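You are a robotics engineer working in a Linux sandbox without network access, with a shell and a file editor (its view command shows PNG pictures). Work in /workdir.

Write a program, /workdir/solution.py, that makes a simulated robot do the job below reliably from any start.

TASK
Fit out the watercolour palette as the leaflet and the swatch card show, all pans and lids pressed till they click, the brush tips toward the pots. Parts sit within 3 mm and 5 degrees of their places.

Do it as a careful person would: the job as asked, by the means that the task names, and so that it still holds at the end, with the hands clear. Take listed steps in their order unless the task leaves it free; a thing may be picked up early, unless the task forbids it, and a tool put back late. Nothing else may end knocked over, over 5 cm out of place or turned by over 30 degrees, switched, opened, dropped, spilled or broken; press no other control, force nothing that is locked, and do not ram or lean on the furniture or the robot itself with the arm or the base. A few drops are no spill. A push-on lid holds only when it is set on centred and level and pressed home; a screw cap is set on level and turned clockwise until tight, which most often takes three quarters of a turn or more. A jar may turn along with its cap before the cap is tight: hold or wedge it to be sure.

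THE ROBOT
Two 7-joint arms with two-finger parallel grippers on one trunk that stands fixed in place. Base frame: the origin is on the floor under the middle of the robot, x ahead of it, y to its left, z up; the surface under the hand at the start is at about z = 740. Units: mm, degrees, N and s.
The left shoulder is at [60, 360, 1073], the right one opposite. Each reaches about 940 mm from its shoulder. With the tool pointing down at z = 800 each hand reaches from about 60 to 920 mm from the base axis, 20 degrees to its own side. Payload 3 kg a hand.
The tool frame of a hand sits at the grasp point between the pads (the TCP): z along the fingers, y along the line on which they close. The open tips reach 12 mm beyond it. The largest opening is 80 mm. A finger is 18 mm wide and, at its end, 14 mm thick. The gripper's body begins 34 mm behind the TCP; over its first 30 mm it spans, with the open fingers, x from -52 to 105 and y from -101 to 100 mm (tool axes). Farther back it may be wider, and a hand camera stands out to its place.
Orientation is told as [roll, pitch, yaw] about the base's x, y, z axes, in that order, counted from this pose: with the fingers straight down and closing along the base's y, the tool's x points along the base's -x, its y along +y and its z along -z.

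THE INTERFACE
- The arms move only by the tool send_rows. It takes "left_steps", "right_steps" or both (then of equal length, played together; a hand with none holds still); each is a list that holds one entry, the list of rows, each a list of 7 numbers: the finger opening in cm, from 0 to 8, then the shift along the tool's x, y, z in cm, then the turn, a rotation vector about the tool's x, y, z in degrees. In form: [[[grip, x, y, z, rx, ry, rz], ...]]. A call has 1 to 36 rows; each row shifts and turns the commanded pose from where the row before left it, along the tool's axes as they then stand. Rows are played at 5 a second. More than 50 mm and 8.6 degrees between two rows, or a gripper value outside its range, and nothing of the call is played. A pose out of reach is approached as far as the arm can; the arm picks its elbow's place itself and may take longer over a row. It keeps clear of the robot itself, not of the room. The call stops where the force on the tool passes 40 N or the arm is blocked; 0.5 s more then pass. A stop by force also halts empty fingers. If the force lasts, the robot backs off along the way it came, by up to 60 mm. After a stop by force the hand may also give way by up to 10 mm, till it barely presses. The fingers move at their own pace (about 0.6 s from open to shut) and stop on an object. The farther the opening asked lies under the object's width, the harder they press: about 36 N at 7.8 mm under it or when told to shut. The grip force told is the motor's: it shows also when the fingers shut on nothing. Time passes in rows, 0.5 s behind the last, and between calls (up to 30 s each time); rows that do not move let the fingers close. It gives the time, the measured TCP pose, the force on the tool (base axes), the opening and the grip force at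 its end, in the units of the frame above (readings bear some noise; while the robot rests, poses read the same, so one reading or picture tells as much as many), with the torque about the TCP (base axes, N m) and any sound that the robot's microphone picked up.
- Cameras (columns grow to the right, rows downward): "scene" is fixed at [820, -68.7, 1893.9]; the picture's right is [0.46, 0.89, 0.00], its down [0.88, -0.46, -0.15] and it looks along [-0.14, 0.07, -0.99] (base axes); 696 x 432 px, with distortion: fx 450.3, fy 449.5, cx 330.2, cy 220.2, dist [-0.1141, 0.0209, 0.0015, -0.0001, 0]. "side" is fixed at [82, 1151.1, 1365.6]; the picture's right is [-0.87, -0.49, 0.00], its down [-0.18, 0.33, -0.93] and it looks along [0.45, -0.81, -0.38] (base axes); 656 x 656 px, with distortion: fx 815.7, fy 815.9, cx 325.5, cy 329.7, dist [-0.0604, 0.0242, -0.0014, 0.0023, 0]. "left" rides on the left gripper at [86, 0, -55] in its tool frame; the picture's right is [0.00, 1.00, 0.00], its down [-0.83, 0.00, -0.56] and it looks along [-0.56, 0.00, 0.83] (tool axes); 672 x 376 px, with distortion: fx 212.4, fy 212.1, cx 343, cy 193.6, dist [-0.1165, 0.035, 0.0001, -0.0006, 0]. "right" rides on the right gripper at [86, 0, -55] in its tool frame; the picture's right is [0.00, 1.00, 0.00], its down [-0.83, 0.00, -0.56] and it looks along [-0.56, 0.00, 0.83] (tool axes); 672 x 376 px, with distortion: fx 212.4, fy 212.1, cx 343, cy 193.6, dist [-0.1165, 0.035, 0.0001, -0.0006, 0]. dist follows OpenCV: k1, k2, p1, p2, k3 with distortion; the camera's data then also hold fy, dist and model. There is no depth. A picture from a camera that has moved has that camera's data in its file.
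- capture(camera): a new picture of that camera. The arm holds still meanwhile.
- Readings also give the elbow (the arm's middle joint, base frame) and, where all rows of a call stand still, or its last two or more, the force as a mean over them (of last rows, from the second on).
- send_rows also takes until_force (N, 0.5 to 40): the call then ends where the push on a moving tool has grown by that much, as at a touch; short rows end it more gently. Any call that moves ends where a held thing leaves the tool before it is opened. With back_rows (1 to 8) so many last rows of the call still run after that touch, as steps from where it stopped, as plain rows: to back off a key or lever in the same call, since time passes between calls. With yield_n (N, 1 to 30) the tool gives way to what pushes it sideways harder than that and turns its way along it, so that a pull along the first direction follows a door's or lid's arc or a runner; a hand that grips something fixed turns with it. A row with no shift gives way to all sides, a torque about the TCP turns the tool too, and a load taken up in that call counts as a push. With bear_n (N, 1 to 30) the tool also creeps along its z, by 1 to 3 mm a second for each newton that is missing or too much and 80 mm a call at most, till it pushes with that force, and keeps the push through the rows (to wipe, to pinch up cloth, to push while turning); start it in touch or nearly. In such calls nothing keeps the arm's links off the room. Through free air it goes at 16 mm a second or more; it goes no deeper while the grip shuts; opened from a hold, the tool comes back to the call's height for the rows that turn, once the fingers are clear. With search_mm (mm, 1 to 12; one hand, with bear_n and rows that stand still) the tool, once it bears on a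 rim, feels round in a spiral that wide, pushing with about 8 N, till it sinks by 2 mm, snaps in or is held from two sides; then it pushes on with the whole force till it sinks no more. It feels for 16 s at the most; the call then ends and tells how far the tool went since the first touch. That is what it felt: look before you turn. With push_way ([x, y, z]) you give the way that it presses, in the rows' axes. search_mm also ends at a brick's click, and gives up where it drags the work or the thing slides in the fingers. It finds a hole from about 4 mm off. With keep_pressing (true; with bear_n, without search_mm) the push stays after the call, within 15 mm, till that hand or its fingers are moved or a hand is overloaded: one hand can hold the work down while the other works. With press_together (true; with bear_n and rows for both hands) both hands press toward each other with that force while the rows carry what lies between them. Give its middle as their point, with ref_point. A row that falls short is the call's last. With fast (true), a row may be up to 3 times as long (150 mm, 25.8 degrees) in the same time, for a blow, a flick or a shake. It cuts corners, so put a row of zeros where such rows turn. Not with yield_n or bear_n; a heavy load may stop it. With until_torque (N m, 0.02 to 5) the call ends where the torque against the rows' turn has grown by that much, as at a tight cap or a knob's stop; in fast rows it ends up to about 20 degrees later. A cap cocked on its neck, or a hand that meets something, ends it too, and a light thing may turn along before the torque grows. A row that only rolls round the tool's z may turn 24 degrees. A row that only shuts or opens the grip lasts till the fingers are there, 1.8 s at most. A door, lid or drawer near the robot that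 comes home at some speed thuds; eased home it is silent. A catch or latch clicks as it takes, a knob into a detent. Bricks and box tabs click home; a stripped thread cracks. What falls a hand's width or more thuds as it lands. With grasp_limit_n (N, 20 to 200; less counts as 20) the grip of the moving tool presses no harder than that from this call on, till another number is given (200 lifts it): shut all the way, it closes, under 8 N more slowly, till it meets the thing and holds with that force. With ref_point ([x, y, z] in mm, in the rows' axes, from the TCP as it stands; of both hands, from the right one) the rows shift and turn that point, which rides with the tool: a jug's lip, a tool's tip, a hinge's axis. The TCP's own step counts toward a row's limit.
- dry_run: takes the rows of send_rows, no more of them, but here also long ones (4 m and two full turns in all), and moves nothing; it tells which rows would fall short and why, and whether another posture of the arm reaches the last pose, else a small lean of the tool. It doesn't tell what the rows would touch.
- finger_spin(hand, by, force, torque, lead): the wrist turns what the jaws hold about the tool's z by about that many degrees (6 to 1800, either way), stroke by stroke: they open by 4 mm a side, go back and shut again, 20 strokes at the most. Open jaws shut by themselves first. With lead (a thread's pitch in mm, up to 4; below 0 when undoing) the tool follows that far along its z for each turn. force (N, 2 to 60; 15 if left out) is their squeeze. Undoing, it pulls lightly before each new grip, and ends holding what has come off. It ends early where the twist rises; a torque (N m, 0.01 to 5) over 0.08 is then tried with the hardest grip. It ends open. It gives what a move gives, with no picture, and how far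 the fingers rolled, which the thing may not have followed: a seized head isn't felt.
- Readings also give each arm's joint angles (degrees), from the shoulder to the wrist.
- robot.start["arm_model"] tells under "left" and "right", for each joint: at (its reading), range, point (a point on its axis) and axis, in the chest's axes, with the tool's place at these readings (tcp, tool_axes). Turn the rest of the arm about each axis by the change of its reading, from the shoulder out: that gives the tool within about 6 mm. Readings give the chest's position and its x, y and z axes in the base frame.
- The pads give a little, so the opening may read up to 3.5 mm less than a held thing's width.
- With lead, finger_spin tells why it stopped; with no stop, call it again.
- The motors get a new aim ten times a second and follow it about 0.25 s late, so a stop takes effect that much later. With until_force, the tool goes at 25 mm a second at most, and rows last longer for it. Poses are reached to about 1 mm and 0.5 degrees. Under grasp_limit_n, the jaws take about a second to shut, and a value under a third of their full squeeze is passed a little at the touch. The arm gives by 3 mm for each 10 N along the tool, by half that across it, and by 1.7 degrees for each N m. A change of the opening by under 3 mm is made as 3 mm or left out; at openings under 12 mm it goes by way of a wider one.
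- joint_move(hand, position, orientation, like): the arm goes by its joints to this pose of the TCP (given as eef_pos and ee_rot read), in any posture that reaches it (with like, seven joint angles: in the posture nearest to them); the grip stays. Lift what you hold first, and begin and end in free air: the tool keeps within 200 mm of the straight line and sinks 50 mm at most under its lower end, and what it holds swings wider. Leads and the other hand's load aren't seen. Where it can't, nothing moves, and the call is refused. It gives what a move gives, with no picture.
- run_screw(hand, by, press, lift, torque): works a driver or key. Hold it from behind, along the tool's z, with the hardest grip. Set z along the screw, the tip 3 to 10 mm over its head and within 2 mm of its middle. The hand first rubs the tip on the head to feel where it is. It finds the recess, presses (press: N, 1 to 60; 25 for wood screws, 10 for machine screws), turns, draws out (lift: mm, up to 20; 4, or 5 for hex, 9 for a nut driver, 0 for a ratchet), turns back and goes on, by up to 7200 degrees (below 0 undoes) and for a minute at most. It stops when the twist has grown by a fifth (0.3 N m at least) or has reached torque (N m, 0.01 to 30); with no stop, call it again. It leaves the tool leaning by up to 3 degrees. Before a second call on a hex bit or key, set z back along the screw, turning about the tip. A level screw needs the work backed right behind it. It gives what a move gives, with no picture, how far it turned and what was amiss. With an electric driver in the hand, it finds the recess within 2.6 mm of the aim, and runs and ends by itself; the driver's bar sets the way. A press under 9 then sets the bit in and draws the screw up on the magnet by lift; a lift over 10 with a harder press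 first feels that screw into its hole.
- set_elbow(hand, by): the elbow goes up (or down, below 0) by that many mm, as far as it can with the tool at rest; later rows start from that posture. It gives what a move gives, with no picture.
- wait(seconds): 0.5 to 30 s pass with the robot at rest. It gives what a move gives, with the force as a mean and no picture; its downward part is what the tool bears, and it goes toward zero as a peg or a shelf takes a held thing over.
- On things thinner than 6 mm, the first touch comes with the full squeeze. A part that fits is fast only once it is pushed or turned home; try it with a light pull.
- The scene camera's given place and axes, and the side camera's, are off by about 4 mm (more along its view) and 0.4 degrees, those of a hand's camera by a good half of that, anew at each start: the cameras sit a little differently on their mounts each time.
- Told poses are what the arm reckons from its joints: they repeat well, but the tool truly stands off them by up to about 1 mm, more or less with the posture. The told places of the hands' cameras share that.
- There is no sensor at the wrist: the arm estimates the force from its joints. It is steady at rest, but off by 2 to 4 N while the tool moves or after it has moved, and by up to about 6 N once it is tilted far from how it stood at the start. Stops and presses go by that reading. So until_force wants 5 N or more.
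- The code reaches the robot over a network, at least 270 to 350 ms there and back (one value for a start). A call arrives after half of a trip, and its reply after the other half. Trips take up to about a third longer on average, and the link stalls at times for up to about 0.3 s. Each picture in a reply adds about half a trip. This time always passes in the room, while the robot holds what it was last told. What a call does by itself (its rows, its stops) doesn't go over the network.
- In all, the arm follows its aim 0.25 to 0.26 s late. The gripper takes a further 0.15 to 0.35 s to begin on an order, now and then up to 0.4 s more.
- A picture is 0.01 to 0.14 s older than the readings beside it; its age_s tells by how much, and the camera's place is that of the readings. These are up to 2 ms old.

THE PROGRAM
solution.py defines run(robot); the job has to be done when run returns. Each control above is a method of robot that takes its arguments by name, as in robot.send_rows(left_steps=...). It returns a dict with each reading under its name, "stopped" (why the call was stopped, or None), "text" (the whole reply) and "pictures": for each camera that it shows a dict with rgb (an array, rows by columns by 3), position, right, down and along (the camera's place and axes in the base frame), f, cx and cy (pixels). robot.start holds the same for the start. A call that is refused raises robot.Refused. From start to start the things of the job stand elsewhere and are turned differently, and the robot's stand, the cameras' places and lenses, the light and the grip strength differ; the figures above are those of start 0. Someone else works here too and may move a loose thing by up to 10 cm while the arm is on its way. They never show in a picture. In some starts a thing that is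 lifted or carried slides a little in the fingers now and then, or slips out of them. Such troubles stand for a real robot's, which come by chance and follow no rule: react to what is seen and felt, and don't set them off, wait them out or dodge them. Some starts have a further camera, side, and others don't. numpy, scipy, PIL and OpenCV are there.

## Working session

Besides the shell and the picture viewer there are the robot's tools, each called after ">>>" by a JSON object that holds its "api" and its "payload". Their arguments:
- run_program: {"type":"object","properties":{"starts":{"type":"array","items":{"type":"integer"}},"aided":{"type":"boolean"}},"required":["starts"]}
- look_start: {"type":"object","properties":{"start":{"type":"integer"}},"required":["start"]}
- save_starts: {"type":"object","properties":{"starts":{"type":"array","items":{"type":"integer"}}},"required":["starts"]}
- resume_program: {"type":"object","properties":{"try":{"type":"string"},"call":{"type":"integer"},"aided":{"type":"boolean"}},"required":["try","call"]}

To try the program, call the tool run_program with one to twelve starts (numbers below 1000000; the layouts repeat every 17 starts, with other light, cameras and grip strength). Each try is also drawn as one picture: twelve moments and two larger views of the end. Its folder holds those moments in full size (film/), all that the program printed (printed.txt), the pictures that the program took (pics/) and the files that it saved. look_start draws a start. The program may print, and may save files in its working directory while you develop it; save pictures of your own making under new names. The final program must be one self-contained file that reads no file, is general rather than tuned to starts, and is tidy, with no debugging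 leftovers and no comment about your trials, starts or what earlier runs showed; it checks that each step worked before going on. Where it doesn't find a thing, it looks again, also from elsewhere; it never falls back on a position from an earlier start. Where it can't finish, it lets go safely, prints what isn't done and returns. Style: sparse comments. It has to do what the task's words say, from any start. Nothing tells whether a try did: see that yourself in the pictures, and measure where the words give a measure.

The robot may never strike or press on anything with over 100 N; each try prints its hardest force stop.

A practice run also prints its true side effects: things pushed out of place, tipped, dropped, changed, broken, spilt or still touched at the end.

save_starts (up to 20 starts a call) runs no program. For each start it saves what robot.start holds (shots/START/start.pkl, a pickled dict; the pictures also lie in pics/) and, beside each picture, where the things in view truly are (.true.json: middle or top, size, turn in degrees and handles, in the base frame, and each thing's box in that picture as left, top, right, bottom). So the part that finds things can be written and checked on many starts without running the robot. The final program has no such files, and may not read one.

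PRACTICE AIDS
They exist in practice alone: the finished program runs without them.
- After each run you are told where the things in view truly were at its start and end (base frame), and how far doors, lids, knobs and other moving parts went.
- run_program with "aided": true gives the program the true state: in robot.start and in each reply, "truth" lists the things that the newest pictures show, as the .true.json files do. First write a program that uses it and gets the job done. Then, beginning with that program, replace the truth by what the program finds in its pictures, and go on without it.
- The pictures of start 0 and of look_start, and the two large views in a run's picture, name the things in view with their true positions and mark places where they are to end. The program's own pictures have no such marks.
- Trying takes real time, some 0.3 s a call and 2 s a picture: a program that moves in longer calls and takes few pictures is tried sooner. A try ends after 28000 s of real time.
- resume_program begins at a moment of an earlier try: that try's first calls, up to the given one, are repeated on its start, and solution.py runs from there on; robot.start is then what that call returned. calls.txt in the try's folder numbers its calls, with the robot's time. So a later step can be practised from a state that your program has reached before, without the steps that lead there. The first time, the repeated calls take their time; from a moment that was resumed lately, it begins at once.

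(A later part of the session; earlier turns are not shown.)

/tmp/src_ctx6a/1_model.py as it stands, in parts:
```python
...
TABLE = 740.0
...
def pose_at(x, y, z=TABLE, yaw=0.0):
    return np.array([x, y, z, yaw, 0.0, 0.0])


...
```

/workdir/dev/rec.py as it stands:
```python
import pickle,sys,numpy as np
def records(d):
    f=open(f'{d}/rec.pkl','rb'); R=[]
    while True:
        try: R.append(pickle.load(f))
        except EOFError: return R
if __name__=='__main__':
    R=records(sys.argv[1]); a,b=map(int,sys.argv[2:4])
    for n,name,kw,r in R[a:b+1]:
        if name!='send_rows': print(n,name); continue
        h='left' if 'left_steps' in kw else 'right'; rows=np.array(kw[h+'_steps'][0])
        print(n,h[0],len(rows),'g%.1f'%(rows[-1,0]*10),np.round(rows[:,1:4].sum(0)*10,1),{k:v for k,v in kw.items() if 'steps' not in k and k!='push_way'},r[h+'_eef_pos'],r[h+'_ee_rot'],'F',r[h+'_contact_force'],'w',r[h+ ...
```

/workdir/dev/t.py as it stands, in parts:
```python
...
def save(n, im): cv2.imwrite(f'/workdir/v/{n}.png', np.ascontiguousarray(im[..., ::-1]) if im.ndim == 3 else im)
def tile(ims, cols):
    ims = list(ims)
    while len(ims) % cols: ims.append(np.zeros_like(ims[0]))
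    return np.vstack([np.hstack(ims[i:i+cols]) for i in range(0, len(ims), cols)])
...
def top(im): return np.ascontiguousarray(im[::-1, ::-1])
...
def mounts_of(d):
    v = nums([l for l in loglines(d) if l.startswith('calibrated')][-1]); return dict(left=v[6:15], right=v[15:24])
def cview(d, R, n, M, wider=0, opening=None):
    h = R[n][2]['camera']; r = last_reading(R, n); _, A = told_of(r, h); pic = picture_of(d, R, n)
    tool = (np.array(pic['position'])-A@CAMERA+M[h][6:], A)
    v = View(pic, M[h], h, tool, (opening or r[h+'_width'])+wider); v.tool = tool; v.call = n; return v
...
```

```bash
cd /workdir; grep -E '^(  seen|  ident|palette|calibrated|leaflet|card|  colours)' runs/018_start30/log.txt | sed -E 's/ +/ /g' | cut -c1-110 | head -30; echo; grep -E '^(  seen|  ident|palette|calibrated|leaflet|card|  colours|TROUBLE|STEP|    confirm|    palette)' runs/018_start26/log.txt | sed -E 's/ +/ /g' | cut -c1-150 | head -52
```

```text
palette [492.42 38.83 740. 203.6 0. 0. ] 0.41472699257474904
calibrated [492.17 36.81 740. 203.55 0. 0. ] [-1.8 1.33 -0.76 0.1 0.04 0.35 0.28 -0.45 0.04] [ 1.78 -1.35 0.63
leaflet [808.7 -2.35 740. 2.83 0. 0. ] 0.5116395071709824
card [900.73 358.86 740. 15.76 0. 0. ] 0.5264436980729298
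calibrated [494.12 35.65 740. 203.51 0. 0. ] [-2.49 3. 0.1 0.09 0. 0.34 0.34 -0.74 0.05] [ 0.71 -0.14 0.81 -0.
 seen brush 0 [774.11 348.28 753. 250.91] 1.11 [0.59 0.55 0.59] 2
 seen brush 0 [814.24 334.24 753. 249.28] 0.92 [0.64 0.36 1.48] 1
 seen pot 0 [ 616.05 -366.81 740. 0. ] 1.18 [0.73 0.61 3.26] 2
 seen pot 0 [ 453.21 -392.2 740. 0. ] 1.04 [0.8 0.5 5.27] 1
 seen lid 0 [ 384.95 -159.09 740. 0. ] 1.21 [0.69 0.72 4.11] 2
 seen lid 0 [ 875.64 -298.41 740. 0. ] 0.87 [0.38 0.64 3.05] 1
 seen pan 0 [558.95 440.61 740. 135.71] 1.36 [0.77 0.66 1.3 ] 12
 seen pan 0 [ 743.84 -392.78 740. 128.52] 1.32 [0.66 0.68 0.39] 11
 seen pan 0 [543.33 224.5 740. 114.36] 1.32 [0.6 0.72 0.22] 10
 seen pan 0 [ 521.62 -228.14 740. 0.91] 1.26 [0.61 0.67 0.39] 9
 seen pan 0 [ 619.47 -276.61 740. 92.65] 1.23 [0.62 0.68 1.51] 8
 seen pan 0 [770.41 63.25 740. 19.36] 1.21 [0.58 0.64 0.37] 7
 seen pan 0 [ 561.17 -481.79 740. 44.58] 1.17 [0.51 0.66 0.11] 6
 seen pan 0 [575.98 332.2 740. 17.35] 1.17 [0.6 0.66 1.82] 5
 seen pan 0 [614.93 259.4 740. 167. ] 1.11 [0.55 0.62 1.28] 4
 seen pan 0 [ 967.37 -270.51 740. 90.57] 1.04 [0.55 0.61 2.32] 3
 seen pan 0 [ 692.52 -320.31 740. 95.64] 1.02 [0.51 0.62 2.14] 2
 seen pan 0 [613.57 384.35 740. 152.76] 0.94 [0.38 0.63 1.32] 1
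 colours [('black', 0.4, 3.2), ('pink', 1.3, 3.3), ('yellow', 3.5, 3.3), ('red', 2.1, 3.4), ('grey', 1.3, 3.2)
 colours [('black', 0.4, 3.2), ('pink', 1.3, 3.3), ('yellow', 3.5, 3.3), ('red', 2.1, 3.4), ('grey', 1.3, 3.2)
 colours [('black', 0.4, 3.2), ('pink', 1.3, 3.3), ('yellow', 3.5, 3.3), ('red', 2.1, 3.4), ('grey', 1.3, 3.2)
 colours [('black', 0.4, 3.2), ('pink', 1.3, 3.3), ('yellow', 3.5, 3.3), ('red', 2.1, 3.4), ('grey', 1.3, 3.2)
 colours [('black', 0.4, 3.2), ('pink', 1.3, 3.3), ('yellow', 3.5, 3.3), ('red', 2.1, 3.4), ('grey', 1.3, 3.2)
 colours [('black', 0.4, 3.2), ('pink', 1.3, 3.3), ('yellow', 3.5, 3.3), ('red', 2.1, 3.4), ('grey', 1.3, 3.2)
 colours [('black', 0.4, 3.2), ('pink', 1.3, 3.3), ('yellow', 3.5, 3.3), ('red', 2.1, 3.4), ('grey', 1.3, 3.2)

palette [536.43 19.52 740. 277.28 0. 0. ] 0.45913668242495853
calibrated [536.88 18.54 740. 277.3 0. 0. ] [-0.77 0.7 -0.69 0.1 0.13 -0.05 0.13 -0.18 0.03] [ 0.79 -0.74 1.81 -0.28 -0.49 -0.17 -0.13 0.18 -0.05]
leaflet [835.76 -40.35 740. 4.86 0. 0. ] 0.5798249311582646
card [822.06 393.7 740. 5.68 0. 0. ] 0.7957074986590248
calibrated [537.35 20.28 740. 277.23 0. 0. ] [ 0.92 0.81 -0.83 0.11 0.16 -0.06 0.47 -0.16 0.06] [ 2.36 0.24 1.63 -0.23 -0.52 -0.17 -0.47 0.16 0. ]
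 seen brush 0 [769.53 318.62 753. 270.16] 1.09 [0.73 0.43 1.25] 2
 seen brush 0 [729.84 318.5 753. 270.19] 1.03 [0.6 0.5 1.41] 1
 seen pot 0 [ 832.93 -451.08 740. 0. ] 1.29 [0.84 0.59 2.79] 2
 seen pot 0 [ 746.51 -273.39 740. 0. ] 1.06 [0.71 0.52 3.43] 1
 seen lid 0 [ 418.72 -229.03 740. 0. ] 1.23 [0.71 0.63 2.15] 2
 seen lid 0 [ 769.48 -379.27 740. 0. ] 1.06 [0.6 0.6 2.78] 1
 seen pan 0 [ 473.02 -381.81 740. 90.73] 1.35 [0.67 0.69 0.27] 12
 seen pan 0 [753.25 421.62 740. 50.8 ] 1.32 [0.66 0.68 0.3 ] 11
 seen pan 0 [521.43 340.72 740. 54.2 ] 1.26 [0.61 0.66 0.16] 10
 seen pan 0 [ 684.43 -306.55 740. 119.48] 1.25 [0.56 0.69 0.15] 9
 seen pan 0 [462.38 392.22 740. 91.86] 1.25 [0.69 0.59 0.79] 8
 seen pan 0 [ 738.27 -446.02 740. 70.37] 1.23 [0.58 0.67 0.25] 7
 seen pan 0 [ 700.04 -122.56 740. 149.63] 1.23 [0.51 0.74 0.24] 6
 seen pan 0 [ 560.04 -193.06 740. 125.92] 1.16 [0.57 0.63 0.73] 5
 seen pan 0 [ 625.23 -278.61 740. 5.82] 1.09 [0.56 0.55 0.48] 4
 seen pan 0 [749.86 65.55 740. 62.75] 1.07 [0.47 0.62 0.44] 3
 seen pan 0 [541.49 264.37 740. 9.56] 1.0 [0.4 0.6 0.05] 2
 seen pan 0 [651.11 218.91 740. 88.67] 0.64 [0.32 0.4 1.81] 1
 confirm None pan [51, 53, 56] [651.42 218.91 740. 94.39 0. 0. ] moved [0.32 0. 0. 5.73] 0.58
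 identified 0 [651.42 218.91 740. 94.39 0. 0. ] [0.51] 1.46
 colours [('brown', 0.3, 3.9), ('orange', 0.9, 3.0), ('yellow', 0.7, 3.0), ('grey', 0.0, 3.0), ('pink', 1.5, 3.0)]
STEP yellow pan 137.6 ('right', 0, 0, 0, 10.0, 0, 0, array([574.83, 141.97, 752. , 457.23]))
 confirm yellow pan [60] [ 559.27 -194.33 740. 125.88 0. 0. ] moved [-0.77 -1.27 0. -0.03] 0.69
 palette [68] [540.81 16.25 741.29 277.59 -0.07 0.21] 0.34
 palette [68, 70] [540.65 16.66 740.82 277.45 -0.11 0.21] 0.32
 colours [('brown', 0.3, 3.9), ('orange', 0.9, 2.6), ('yellow', 1.0, 2.6), ('grey', 0.0, 3.0), ('pink', 1.5, 3.0)]
 confirm orange pan [90, 92] [463.04 388.02 740. 90.34 0. 0. ] moved [ 0.66 -4.2 0. -1.51] 0.01
TROUBLE 92 the orange pan is not where it was
palette again [537.46 19.61 740. 277. 0. 0. ] 0.5199349140864267
 palette [95, 97] [537.48 19.66 740.68 277.05 0.14 0.22] 0.55
 seen pan 0 [441.41 483.62 740. 92.19] 1.17 [0.55 0.68 1.22] 1
 confirm None pan [103, 105, 108] [441.06 482.72 740. 91.66 0. 0. ] moved [-0.35 -0.9 0. -0.53] 0.62
 confirm None pan [103, 105, 108] [439.53 483.28 740. 92.15 0. 0. ] moved [-1.81 0.05 0. -0. ] 0.56
 identified 0 [441.06 482.72 740. 91.66 0. 0. ] [0.57 0.32] 1.13
 colours [('brown', 0.3, 3.6), ('yellow', 1.0, 2.4), ('grey', 0.0, 3.0), ('pink', 1.5, 3.0), ('orange', 1.1, 2.4)]
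 confirm yellow pan [110, 112] [582.93 132.99 753.36 93.28 7.82 4.99] moved [-1.47 -0.89 1.34 -1.82] 0.62
 colours [('brown', 0.3, 3.6), ('yellow', 1.1, 2.2), ('grey', 0.0, 3.0), ('pink', 1.5, 3.0), ('orange', 1.1, 2.2)]
STEP yellow pan 308.6 ('left', 90, 0, 0, 10.0, 0, 0, array([580. , 210. , 740. , 93.28]))
 confirm yellow pan [115] [578.66 132.86 753.36 90.11 7.82 4.99] moved [-4.27 -0.12 0. -3.18] 0.32
 colours [('brown', 0.3, 3.6), ('yellow', 1.5, 2.0), ('grey', 0.0, 3.0), ('pink', 1.5, 3.0), ('orange', 1.1, 2.0)]
STEP yellow pan 339.5 ('right', 0, 0, 0, 10.0, 0, 0, array([575.34, 141.23, 752. , 457.05]))
 confirm yellow pan [130] [ 584.39 210.81 740. -265.08 0. 0. ] moved [4.19 0.8 0. 1.42] 0.71
 palette [138] [540.41 16.08 740.54 277.33 -0.03 0.22] 0.34
 palette [138, 140] [540.55 16.28 740.11 277.4 -0.07 0.31] 0.33
TROUBLE 153 stopped in row 3 (right hand): the force on the tool passed its limit at 40 N (the readings are from after the stop); the commanded pose i
 colours [('brown', 0.3, 3.6), ('yellow', 1.4, 2.0), ('grey', 0.0, 3.0), ('pink', 1.5, 3.0), ('orange', 1.1, 2.0)]
STEP yellow pan 399.4 ('left', 90, 0, 0, 10.0, 0, 0, array([580. , 210. , 740. , 97.2]))
```

```bash
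cd /workdir && grep -E '^(TROUBLE|STEP|    palette|    first|    search|    pressed)' runs/018_start26/log.txt | sed -E 's/ +/ /g' | cut -c1-110 | awk 'NR<60' | paste - - | cut -c1-200; cat > /tmp/t5.py <<'E'
exec(open('/workdir/dev/t.py').read())
d='runs/018_start26'; R=records(d); M=mounts_of(d)
P=pose_at(537.35,20.28,TABLE,277.23)
ims=[top(cview(d,R,n,M,8).rgb) for n in (68,70,95,97)]
save('a',tile(ims,2))
E
python /tmp/t5.py
```

```text
STEP yellow pan 137.6 ('right', 0, 0, 0, 10.0, 0, 0, array([574.83, 141.97, 752. , 457.23]))	 palette [68] [540.81 16.25 741.29 277.59 -0.07 0.21] 0.34
 palette [68, 70] [540.65 16.66 740.82 277.45 -0.11 0.21] 0.32	 first yellow pan off [ 0.17 -1.22 2.36] 2.81
 searched [-0.05 -4.48 0.66] 1.12	 searched again False
 pressed yellow pan False 0.02	TROUBLE 92 the orange pan is not where it was
 palette [95, 97] [537.48 19.66 740.68 277.05 0.14 0.22] 0.55	STEP yellow pan 308.6 ('left', 90, 0, 0, 10.0, 0, 0, array([580. , 210. , 740. , 93.28]))
STEP yellow pan 339.5 ('right', 0, 0, 0, 10.0, 0, 0, array([575.34, 141.23, 752. , 457.05]))	 palette [138] [540.41 16.08 740.54 277.33 -0.03 0.22] 0.34
 palette [138, 140] [540.55 16.28 740.11 277.4 -0.07 0.31] 0.33	 first yellow pan off [ 0.29 -0.12 1.6 ] 1.35
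 searched again False	 pressed yellow pan False 0.05
TROUBLE 153 stopped in row 3 (right hand): the force on the tool passed its limit at 40 N (the readings are fr	STEP yellow pan 399.4 ('left', 90, 0, 0, 10.0, 0, 0, array([580. , 210. , 740. , 97.2]))
TROUBLE 157 the yellow pan is not where it was	 palette [160, 162] [537.55 19.71 741.04 277.08 0.1 0.15] 0.52
STEP yellow pan 469.4 ('left', 90, 0, 0, 10.0, 0, 0, array([580. , 210. , 740. , 96.73]))	STEP yellow pan 500.5 ('right', 0, 0, 0, 10.0, 0, 0, array([575.34, 141.3 , 752. , 457.08]))
 palette [200] [540.37 16.22 740.46 277.12 0.01 0.17] 0.35	 palette [200, 202] [540.59 16.45 740.26 277.18 0.01 0.24] 0.33
 first yellow pan off [ 0.65 -1.16 1.51] 1.64	 searched again False
 pressed yellow pan False 0.55	STEP yellow pan 562.6 ('left', 90, 0, 0, 10.0, 0, 0, array([580. , 210. , 740. , 96.4]))
STEP yellow pan 596.9 ('right', 0, 0, 0, 10.0, 0, 0, array([578.18, 138.1 , 752. , 457.18]))	 palette [244] [541.48 15.6 740.66 277.21 0.03 0.08] 0.41
 palette [244, 246] [541.34 15.84 739.99 277.17 -0.01 0.17] 0.31	 first yellow pan off [ 0.88 -0.66 1.18] 1.04
 searched again False	 pressed yellow pan False -1.36
STEP yellow pan 669.3 ('left', 90, 0, 0, 10.0, 0, 0, array([580. , 210. , 740. , 100.1]))	TROUBLE 265 the yellow pan is not where it was
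 palette [270, 273] [538.63 20.57 740.63 276.75 0.09 0.21] 0.54	STEP orange pan 1403.4 ('left', 180, 0, 0, 10.0, 0, 0, array([580.3 , 115.13, 752. , 96.75]))
 palette [568] [538.35 20.99 740.03 276.94 0.04 -0.11] 0.58	 palette [568, 570] [538.42 21.05 740.01 276.97 0.04 -0.18] 0.55
 first orange pan off [-0.34 -0.33 1.4 ] 1.6	 pressed orange pan True -1.1
STEP red pan 1441.5 ('right', 0, 0, 0, 10.0, 0, 0, array([583.01, 88.96, 752. , 456.97]))	 palette [588] [541.61 17.3 740.06 276.84 0.03 0.24] 0.29
 palette [588, 590] [541.73 17.59 739.89 276.79 0.18 0.21] 0.28	 first red pan off [ 0.08 -0.91 2.89] 2.82
 searched [-6.85 -7.15 1. ] 0.94	 searched again False
 pressed red pan False -0.07	STEP red pan 1518.6 ('left', 180, 0, 0, 10.0, 0, 0, array([670. , 90. , 740. , 95.1]))
STEP red pan 1550.2 ('right', 0, 0, 0, 10.0, 0, 0, array([586.52, 85.36, 752. , 456.79]))	 palette [632] [542.24 15.86 740.44 276.95 0. 0.13] 0.26
 palette [632, 634] [542.2 16.09 740.41 276.66 0.2 0. ] 0.21	TROUBLE 634 the palette is not where it was
 palette [645, 648] [538.44 20.54 738.53 276.9 0.13 0.1 ] 0.58	STEP red pan 1604.8 ('right', 0, 0, 0, 10.0, 0, 0, array([583.11, 88.4 , 752. , 456.9 ]))
 palette [658] [538.69 17.7 738.37 276.22 -0.01 0.06] 0.28	TROUBLE 659 stopped in row 3 (right hand): the held thing left the tool; the commanded pose is now the measure
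TROUBLE 660 the red pan is not in the hand	
```

```bash
cd /workdir; wc -l src/*.py; cat src/1_model.py src/2_view.py src/3_fit.py
```

```text
  211 src/1_model.py
  136 src/2_view.py
  117 src/3_fit.py
  151 src/4_find.py
  160 src/5_arms.py
  183 src/6_room.py
  301 src/7_bench.py
  320 src/8_job.py
 1579 total
"""Fits out the watercolour palette: pans row by row, pots, lids, brushes.

Millimetres and degrees in the base frame. A pose is x, y, z of a thing's foot, its yaw and its tilt about x and y.
The palette's own axes are u (toward the pots) and v (toward the back row).
"""
from copy import copy
from dataclasses import dataclass, field, replace
from itertools import chain, islice, product

import cv2
import numpy as np
from scipy.optimize import linear_sum_assignment
from scipy.spatial.transform import Rotation

TABLE = 740.0
HANDS = ('left', 'right')
DOWN = np.diag([-1.0, 1.0, -1.0])
UP = np.array([0.0, 0.0, 1.0])
CAMERA = np.array([85.6, 0.0, -54.55])

# The order of the swatch card, as the leaflet lays it out.
COLOURS = ('yellow', 'orange', 'red', 'pink', 'purple', 'blue', 'teal', 'green', 'beige', 'brown', 'grey', 'black')
WELLS = {c: (-116.0 + 27.0 * (i % 6), 52.5 - 54.0 * (i // 6)) for i, c in enumerate(COLOURS)}
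RINGS = {'blue': (97.0, 52.4), 'green': (97.0, -7.6)}
CLIPS = {'red': (-37.3, -46.6), 'black': (-37.3, -74.6)}
PLATE, WALL, RING, CLIP = 11.0, 14.6, 18.0, 25.5
STANDS = {'leaflet': (424.0, 301.0), 'card': (244.0, 154.0)}
SLOPE = np.array([np.sin(0.5), 0.0, np.cos(0.5)])
REST = 13.0
OPEN = 10.0
EASED = 4.0
NEAR = 2.1
ROLLING = (-48.0, 30.0)

# Logarithms of red, green and blue, against those of a grey table in the same light.
TINTS = dict(zip(COLOURS, np.array([
    (0.62, 0.47, -0.93), (0.62, 0.0, -0.98), (0.44, -0.72, -0.79), (0.6, -0.04, 0.23), (-0.09, -0.59, 0.13), (-0.7, -0.39, 0.32),
    (-0.85, 0.12, 0.07), (-0.48, 0.12, -0.73), (0.45, 0.26, -0.11), (-0.08, -0.45, -0.76), (0.02, 0.02, 0.04), (-0.69, -0.73, -0.77)])))
WHITE = np.array([0.6, 0.57, 0.54])


def turn(yaw):
    c, s = np.cos(np.radians(yaw)), np.sin(np.radians(yaw))
    return np.array([[c, -s, 0.0], [s, c, 0.0], [0.0, 0.0, 1.0]])


def rotation(vector):
    return cv2.Rodrigues(np.radians(np.asarray(vector, float)))[0]


def tool_axes(yaw, lean, roll):
    """Lean tips the fingers away from the camera's side, about the line on which they close; roll tips that line."""
    return turn(yaw) @ rotation([0, -lean, 0]) @ rotation([roll, 0, 0]) @ DOWN


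def turn_between(axes, other):
    return Rotation.from_matrix(axes.T @ other).as_rotvec(degrees=True)


def wrap(angle, period=360.0):
    return (angle + period / 2) % period - period / 2


def pose_at(x, y, z=TABLE, yaw=0.0):
    return np.array([x, y, z, yaw, 0.0, 0.0])


def axes_of(pose):
    return rotation([pose[4], pose[5], 0]) @ turn(pose[3])


def placed(points, pose):
    return np.asarray(points, float) @ axes_of(pose).T + pose[:3]


def box(xs, ys, zs):
    return np.array([(x, y, z) for x in xs for y in ys for z in zs], float)


def edge(start, end, spacing, facing=0, bright=0):
    """Rows of an outline: point, tangent, the side from which it shows (1 outer, -1 inner), its brighter side (1 inner)."""
    start, end = np.array(start, float), np.array(end, float)
    length = np.linalg.norm(end - start)
    way = (end - start) / length
    along = np.linspace(0.07 * length, 0.93 * length, max(2, round(length / spacing)))
    return np.array([(*(start + way * t), *way, facing, bright) for t in along])


def polygon(corners, spacing, facing=0, bright=0):
    return np.vstack([edge(corners[i - 1], corners[i], spacing, facing, bright) for i in range(len(corners))])


def rectangle(x, y, z, width, length, spacing, facing=0, bright=0):
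    return polygon([(x + i * width / 2, y + j * length / 2, z) for i, j in ((-1, -1), (1, -1), (1, 1), (-1, 1))], spacing, facing, bright)


def circle(x, y, z, radius, count, facing=0, bright=0):
    angles = np.arange(count) * 2 * np.pi / count
    return np.array([(x + radius * c, y + radius * s, z, -s, c, 0, facing, bright) for c, s in zip(np.cos(angles), np.sin(angles))])


def palette_outline():
    rows = [rectangle(0, 0, PLATE, 285, 180, 3, 0, 1)]
    for v in (52.5, -1.5):
        rows += [rectangle(-48.5, v, WALL, 165.3, 37.4, 4, -1, -1), rectangle(-48.5, v, PLATE, 165.3, 37.4, 4, 1, -1)]
    for u, v in WELLS.values():
        rows += [rectangle(u, v, WALL, 21.1, 31.2, 4, 1, 1), rectangle(u, v, PLATE, 21.1, 31.2, 4, -1, 1)]
    for u, v in RINGS.values():
        rows += [circle(u, v, RING, 24, 40, -1, -1), circle(u, v, PLATE, 24, 40, 1, -1),
                 circle(u, v, RING, 20.6, 40, 1, 1), circle(u, v, PLATE, 20.6, 40, -1, 1)]
    return np.vstack(rows)


def brush_outline():
    """About the point midway between its two supports, with the tip toward x."""
    rows = []
    for s in (-1, 1):
        side = [(-70.5, 2.7 * s, 5), (-55, 5 * s, 5), (53, 5 * s, 5), (78, 4.3 * s, 5), (88, 4.8 * s, 5), (106, 0.5 * s, 5)]
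        rows += [edge(a, b, 3) for a, b in zip(side, side[1:])]
    rows += [edge((x, -half, z), (x, half, z), 0.4) for x, half, z in ((-70.7, 2, 5), (53.8, 3, 9.6), (78.7, 2.5, 9))]
    return np.vstack(rows)


def stand_corners(width, length):
    return np.array([(0, side * width / 2, 2) + SLOPE * up * length for side, up in ((1, 0), (-1, 0), (-1, 1), (1, 1))])


@dataclass(eq=False)
class Kind:
    name: str
    places: dict
    outline: np.ndarray
    body: np.ndarray      # corners of its hull
    patch: np.ndarray     # points that show its colour
    around: np.ndarray    # points of the table beside it
    period: float         # it looks the same when turned by this much
    grip: float           # the TCP's height over its foot
    seat: float           # its foot's height over the table, in its place
    rim: float            # the height of the rim that it is lowered into
    release: float        # how far the fingers may open there
    press: float
    clicks: bool
    quarters: int = 0     # the quarter turns by which it has tumbled

    @property
    def height(self):
        return self.body[:, 2].max()

    @property
    def tints(self):
        return np.array([WHITE if self.quarters else TINTS[colour] for colour in self.places])


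def rings(z, *radii):
    return np.vstack([circle(0, 0, z, radius, 24)[:, :3] for radius in radii])


PALETTE = palette_outline()
PAN = Kind(
    'pan', WELLS,
    np.vstack([rectangle(0, 0, 12, 18, 28.1, 1.2, -1), rectangle(0, 0, 9.8, 18, 28.1, 1.2, 1), rectangle(0, 0, 0, 19, 29, 2.5, 1)]),
    box((-10, 10), (-15, 15), (0, 12)), box(range(-5, 6, 2), range(-9, 10, 2), (12,)), rings(0, 26, 32),
    period=180, grip=18.2, seat=12, rim=WALL, release=5, press=22, clicks=True)
POT = Kind(
    'pot', RINGS,
    np.vstack([circle(0, 0, 38.2, 20, 80, -1), circle(0, 0, 38.2, 18.2, 80, 1), circle(0, 0, 0, 19.6, 30, 1)]),
    np.vstack([rings(0, 20), rings(38, 20)]), rings(30, 12, 17), rings(0, 45, 52),
    period=15, grip=28, seat=11, rim=RING, release=10, press=10, clicks=False)
LID = Kind(
    'lid', RINGS,
    np.vstack([circle(0, 0, 12.5, 22.3, 90), circle(0, 0, 0, 21.7, 50, 1)]),
    np.vstack([rings(0, 22.3), rings(12.5, 22.3)]), rings(12.5, 8, 15), rings(0, 34, 40),
    period=15, grip=15, seat=39.5, rim=49.2, release=9, press=20, clicks=True)
BRUSH = Kind(
    'brush', CLIPS, brush_outline(),
    box((-70.7, 107.5), (-5, 5), (0, 10)), box(range(-55, 50, 5), (-2, 2), (9,)), box(range(70, 125, 5), (-16, 16), (-REST,)),
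    period=360, grip=13, seat=18, rim=CLIP, release=4, press=10, clicks=False)
KINDS = (PAN, POT, LID, BRUSH)
PAN_ON_SIDE = replace(
    PAN, outline=np.vstack([rectangle(0, 0, 20, 11.5, 29.6, 1.2), rectangle(0, 0, 0, 11.5, 29.6, 2.5, 1)]),
    body=box((-6, 6), (-15, 15), (0, 20)), patch=box((-2, 0, 2), range(-9, 10, 2), (20,)), grip=22, quarters=1)
PAN_FACE_DOWN = replace(
    PAN, outline=np.vstack([rectangle(0, 0, 12, 19.6, 29.6, 1.2), rectangle(0, 0, 1.5, 20, 30, 2.5, 1)]), quarters=2)


@dataclass(eq=False)
class Part:
    kind: Kind
    pose: np.ndarray
    colour: str = None
    looks: list = field(default_factory=list)    # for each picture: its weight, and how badly each colour fits
    barred: list = field(default_factory=list)   # grasps that have failed where it lies
    inspected: bool = False
    done: bool = False

    @property
    def name(self):
        return f'{self.colour} {self.kind.name}'

    @property
    def astray(self):
        """It lies on top of something, and need not lie level."""
        return self.pose[2] not in (TABLE, TABLE + REST)

    def hull(self):
        return placed(self.kind.body, self.pose)

    def misfits(self):
        return sum(weight * costs for weight, costs in self.looks) / sum(weight for weight, _ in self.looks)


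def finger_hulls(opening):
    hulls = [box((-50, 32), (-105, 105), (-60, -37))]
    for s in (-1, 1):
        y = s * opening / 2
        hulls.append(box((-10, 10), (y - s, y + 15 * s), (-6, 13.5)))
        hulls.append(np.vstack([box((-10, 10), (y + 6 * s, y + 16 * s), (0,)), box((-12, 12), (y + 10 * s, y + 28 * s), (-22,))]))
        hulls.append(box((-12, 12), (y + 4 * s, y + 28 * s), (-45, -22)))
    return hulls


class View:
    """A picture with its camera; mount is a shift and a turn in the camera's axes, and a shift of the whole arm."""

    def __init__(self, picture, mount, hand=None, tool=None, opening=80.0):
        self.rgb = np.asarray(picture['rgb'])[..., :3]
        self.image = cv2.GaussianBlur(self.rgb.astype(np.float32), (0, 0), 0.5)
        self.log = np.log(self.image + 14)
        self.focal = np.array([picture['f'], picture.get('fy', picture['f'])])
        self.centre = np.array([picture['cx'], picture['cy']])
        self.dist = np.asarray(picture.get('dist', np.zeros(5)), float)
        left, _, right = np.linalg.svd(np.array([picture['right'], picture['down'], picture['along']]).T)
        self.told = np.asarray(picture['position'], float), left @ right
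        self.hand = hand
        self.call = picture.get('call')  #D
        self.remount(mount)
        self.free = np.zeros(self.rgb.shape[:2], np.uint8)
        self.free[2:-2, 2:-2] = 1
        if tool is not None:
            for hull in finger_hulls(opening):
                self.cover(hull @ tool[1].T + tool[0], 3)

    def remount(self, mount):
        origin, axes = self.told
        self.origin, self.axes = origin + axes @ mount[:3] + mount[6:], axes @ rotation(mount[3:6])

    def project(self, points):
        d = (points - self.origin) @ self.axes
        depth = np.maximum(d[..., 2], 0.3 * np.hypot(d[..., 0], d[..., 1]) + 1e-6)
        x, y = d[..., 0] / depth, d[..., 1] / depth
        k1, k2, p1, p2, k3 = self.dist
        r2 = x * x + y * y
        scale = 1 + r2 * (k1 + r2 * (k2 + r2 * k3))
        u = x * scale + 2 * p1 * x * y + p2 * (r2 + 2 * x * x)
        v = y * scale + p1 * (r2 + 2 * y * y) + 2 * p2 * x * y
        return np.stack([u, v], -1) * self.focal + self.centre

    def cover(self, corners, margin=2):
        """Leaves out the pixels behind a convex body."""
        blend = np.linspace(0, 1, 7)[:, None, None, None]
        points = (corners[:, None] * blend + corners[None] * (1 - blend)).reshape(-1, 3)
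        points = points[(points - self.origin) @ self.axes[:, 2] > 5]
        if len(points) > 2:
            outline = cv2.convexHull(np.clip(self.project(points), -3000, 3000).round().astype(np.int32))
            cv2.fillConvexPoly(self.free, outline, 0)
            cv2.polylines(self.free, [outline], True, 0, 2 * margin)

    def without(self, hulls):
        view = copy(self)
        view.free = self.free.copy()
        for hull in hulls:
            view.cover(hull)
        return view

    def within(self, hull):
        view = self.without([hull])
        view.free = cv2.erode(self.free - view.free, np.ones((7, 7), np.uint8))
        return view

    def pick(self, image, pixels, mode=cv2.INTER_LINEAR):
        pixels = np.asarray(pixels, np.float32)
        if not pixels.size:
            return np.zeros(pixels.shape[:-1] + image.shape[2:], image.dtype)
        flat = pixels.reshape(-1, pixels.shape[-2], 2)
        out = cv2.remap(image, flat, None, mode, borderMode=cv2.BORDER_CONSTANT)
        return out.reshape(pixels.shape[:-1] + image.shape[2:])

    def sees(self, pixels):
        return self.pick(self.free, pixels, cv2.INTER_NEAREST) > 0

    def sharpness(self, points):
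        """Pixels for each millimetre of a level surface, the poorer way."""
        d = points - self.origin
        reach = np.linalg.norm(d, axis=-1)
        return self.focal[0] * np.abs(d[..., 2]) / reach ** 2


class Map:
    """Top view, at one height, of a piece of the table: edges (their angle doubled) and colours of several views."""

    def __init__(self, views, low, high, z, step=1.0):
        self.low, self.step = np.array(low[:2], float), step
        xs, ys = (np.arange(low[i], high[i], step, dtype=np.float32) for i in (0, 1))
        self.grid = np.stack([*np.meshgrid(xs, ys, indexing='ij'), np.full((len(xs), len(ys)), z, np.float32)], -1)
        shape = self.grid.shape[:2]
        self.edges, self.colour, self.weight = np.zeros(shape + (2,), np.float32), np.zeros(shape + (3,), np.float32), np.zeros(shape, np.float32)
        for view in views:
            self.add(view)
        self.edges /= self.weight[..., None] + 0.01
        self.colour /= self.weight[..., None] + 1e-6

    def add(self, view):
        coarse = self.grid[::8, ::8]
        rows, columns = np.nonzero(view.sees(view.project(coarse)) & (view.sharpness(coarse) > 0.25))
        if not len(rows):
            return
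        part = np.s_[max(0, 8 * rows.min() - 8):8 * rows.max() + 9, max(0, 8 * columns.min() - 8):8 * columns.max() + 9]
        pixels = view.project(self.grid[part])
        weight = np.clip(view.sharpness(self.grid[part]) - 0.25, 0, 0.7) ** 2 * view.sees(pixels)
        weight = cv2.erode(weight.astype(np.float32), np.ones((3, 3), np.uint8))
        image = cv2.GaussianBlur(view.pick(view.log, pixels), (0, 0), 0.7)
        gx, gy = cv2.Sobel(image, -1, 0, 1) / 8, cv2.Sobel(image, -1, 1, 0) / 8
        edges = np.stack([(gx * gx - gy * gy).mean(2), (2 * gx * gy).mean(2)], -1)
        edges /= np.linalg.norm(edges, axis=2, keepdims=True) + 0.04 ** 2
        self.edges[part] += edges * weight[..., None]
        self.colour[part] += image * weight[..., None]
        self.weight[part] += weight

    def kernel(self, points, values):
        cells = points[:, :2] / self.step
        half = int(np.abs(cells).max()) + 2
        kernel = np.zeros((2 * half + 1, 2 * half + 1), np.float32)
        base = np.floor(cells).astype(int)
        for corner in ((0, 0), (0, 1), (1, 0), (1, 1)):
            share = np.prod(1 - np.abs(cells - base - corner), axis=1)
            np.add.at(kernel, tuple((base + corner + half).T), values * share / len(points))
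        return kernel

    def mean(self, image, points, values=1.0):
        return cv2.filter2D(image, -1, self.kernel(points, values), borderType=cv2.BORDER_CONSTANT)

    def support(self, points, tangents):
        """For each place of an outline, how well the edges run along it."""
        doubled = 2 * np.arctan2(tangents[:, 1], tangents[:, 0])
        return -self.mean(self.edges[..., 0], points, np.cos(doubled)) - self.mean(self.edges[..., 1], points, np.sin(doubled))


class Trace:
    """How strong an edge one picture has at each offset across each visible point of an outline."""
    STEP = 0.25

    def __init__(self, view, outline, pose, reach):
        points, tangents = placed(outline[:, :3], pose), outline[:, 3:6] @ axes_of(pose).T
        rays = view.origin - points
        facing = outline[:, 6] * np.einsum('ij,ij->i', np.cross(tangents, axes_of(pose)[:, 2]), rays) / np.linalg.norm(rays, axis=1)
        pixels = view.project(points)
        ways = view.project(points + 0.2 * tangents) - pixels
        keep = view.sees(pixels) & (facing >= 0)
        self.view, self.outline, self.points, self.pixels = view, outline[keep], outline[keep, :3], pixels[keep]
        ways = ways[keep] / np.linalg.norm(ways[keep], axis=1, keepdims=True)
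        self.normals = ways[:, ::-1] * [1, -1]
        self.offsets = np.arange(-reach, reach + 0.01, self.STEP)
        self.strength = np.zeros((len(ways), len(self.offsets)), np.float32)
        if len(ways):
            across = self.pixels[:, None] + self.normals[:, None] * self.offsets[:, None]
            samples = [view.pick(view.image, across + ways[:, None] * k, cv2.INTER_CUBIC) for k in (-1.2, 0, 1.2)]
            profile = sum(samples) / 3
            slope = cv2.GaussianBlur(np.gradient(profile, self.STEP, axis=1), (7, 1), 1.3)
            slant = (samples[2] - samples[0]) / 2.4
            bright = self.outline[:, 7:8]
            strength = np.where(bright, bright * slope.mean(2), np.sqrt((slope ** 2).mean(2)))
            strength -= 0.5 * cv2.GaussianBlur(np.sqrt((slant ** 2).mean(2)), (7, 1), 1.5)
            self.strength = np.maximum(strength, 0) / (profile.mean((1, 2))[:, None] + 30) * view.sees(across)
        self.rows = np.arange(len(ways))

    def shifts(self, pose):
        return np.einsum('ij,ij->i', self.view.project(placed(self.points, pose)) - self.pixels, self.normals)

    def support(self, shifts):
        cells = np.clip(np.rint((shifts - self.offsets[0]) / self.STEP).astype(int), 0, len(self.offsets) - 1)
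        strength = self.strength[self.rows, cells]
        return strength / (strength + 0.04)

    def nearest(self, shifts, width):
        """The offset of the likeliest edge for each point, and its weight."""
        s = self.strength
        peak = np.zeros(s.shape, bool)
        peak[:, 1:-1] = (s[:, 1:-1] > s[:, :-2]) & (s[:, 1:-1] >= s[:, 2:]) & (s[:, :-2] > 0) & (s[:, 2:] > 0)
        likely = peak * s ** 2 / (s ** 2 + 0.025 ** 2) / (1 + ((self.offsets - shifts[:, None]) / width) ** 2) ** 2
        best = np.clip(likely.argmax(1), 1, len(self.offsets) - 2)
        before, at, after = (s[self.rows, best + k] for k in (-1, 0, 1))
        offsets = self.offsets[best] + self.STEP * np.clip((after - before) / (4 * at - 2 * before - 2 * after + 1e-9), -0.5, 0.5)
        return offsets, likely[self.rows, best]


def settle(traces, shifts, values, prior, spread, widest=2.5):
    """Robust least squares of the values that move the outlines; shifts(values) lists them for each trace."""
    free = np.flatnonzero(spread)
    base = shifts(values)
    slopes = np.stack([np.concatenate(shifts(values + 0.02 * np.eye(len(values))[i])) - np.concatenate(base) for i in free], 1) / 0.02
    splits = np.cumsum([len(b) for b in base])[:-1]
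    base, change = np.concatenate(base), np.zeros(len(free))
    stiffness = 1 / np.asarray(spread, float)[free] ** 2
    for width in np.maximum(widest * 0.8 ** np.arange(7), 1.0):
        found = [t.nearest(s, width) for t, s in zip(traces, np.split(base + slopes @ change, splits))]
        offsets, weights = (np.concatenate(part) for part in zip(*found))
        weighted = slopes.T * weights
        change = np.linalg.solve(weighted @ slopes + np.diag(stiffness), weighted @ (offsets - base) + stiffness * (prior - values)[free])
    values = values.copy()
    values[free] += change
    return values


def fit(views, outline, pose, spread, search=None, also=()):
    """The pose that lays an outline on the pictures' edges, and the share of it that they bear out, the poorer way.

    Spread tells how far each number of the pose may be off. Search is a range along the thing's x and y, and of its yaw,
    that is tried throughout. Also lists further pairs of a view and an outline.
    """
    pose, pairs = np.array(pose, float), [(view, outline) for view in views] + list(also)
    if not pairs:
        return pose, 0.0
    if search:
        size = np.linalg.norm(outline[:, :2], axis=1).max()
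        fine = max(0.7, max(search[:2]) / 12)
        steps = box(*(np.linspace(-r, r, 1 + 2 * int(np.ceil(r * k / fine))) for r, k in zip(search, (1, 1, np.radians(size)))))
        steps[:, :2] = steps[:, :2] @ turn(pose[3])[:2, :2].T
        score = np.zeros(len(steps))
        for view, rows in pairs:
            pixels = view.focal[0] / np.linalg.norm(view.origin - pose[:3]) * (max(search[:2]) + np.radians(size * search[2]))
            trace = Trace(view, rows[::1 + len(rows) // 300], pose, 3 + round(pixels))
            slopes = np.stack([trace.shifts(pose + np.eye(6)[i]) for i in (0, 1, 3)])
            score += trace.support(steps @ slopes).sum(1)
        pose[[0, 1, 3]] += steps[score.argmax()]
    prior = pose.copy()
    for _ in range(2):
        traces = [Trace(view, rows, pose, 4) for view, rows in pairs]
        pose = settle(traces, lambda p: [t.shifts(p) for t in traces], pose, prior, spread)
    weights = np.concatenate([t.nearest(t.shifts(pose), 1.5)[1] for t in traces])
    lengthwise = np.abs(np.concatenate([t.outline[:, 4] for t in traces])) < 0.7
    return pose, min(float(weights[way].sum()) / max(way.sum(), 12) for way in (lengthwise, ~lengthwise))


def calibrate(views, palette, known):
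    """Corrects each hand's camera mount and told place, so that all views agree on the palette."""
    values, prior = np.concatenate([palette, *known.values()]), np.concatenate([palette, np.zeros(18)])
    spread = np.array([20, 20, 0, 5, 0, 0] + 2 * [0.6, 0.6, 1.0, 0.1, 0.1, 0.1, 0.3, 0.3, 0.15])

    def mounts(values):
        return dict(zip(HANDS, values[6:].reshape(2, 9)))

    def shifts(values):
        for trace in traces:
            trace.view.remount(mounts(values)[trace.view.hand])
        return [trace.shifts(values[:6]) for trace in traces]

    plate = rectangle(0, 0, PLATE, 285, 180, 5, 0, 1)
    for outline, reach in ((plate, 10), (plate, 6), (PALETTE, 4), (PALETTE, 4)):
        traces = [Trace(view, outline, values[:6], reach) for view in views]
        values = settle(traces, shifts, values, prior, spread, 0.6 * reach)
        shifts(values)
    return values[:6], mounts(values)
```

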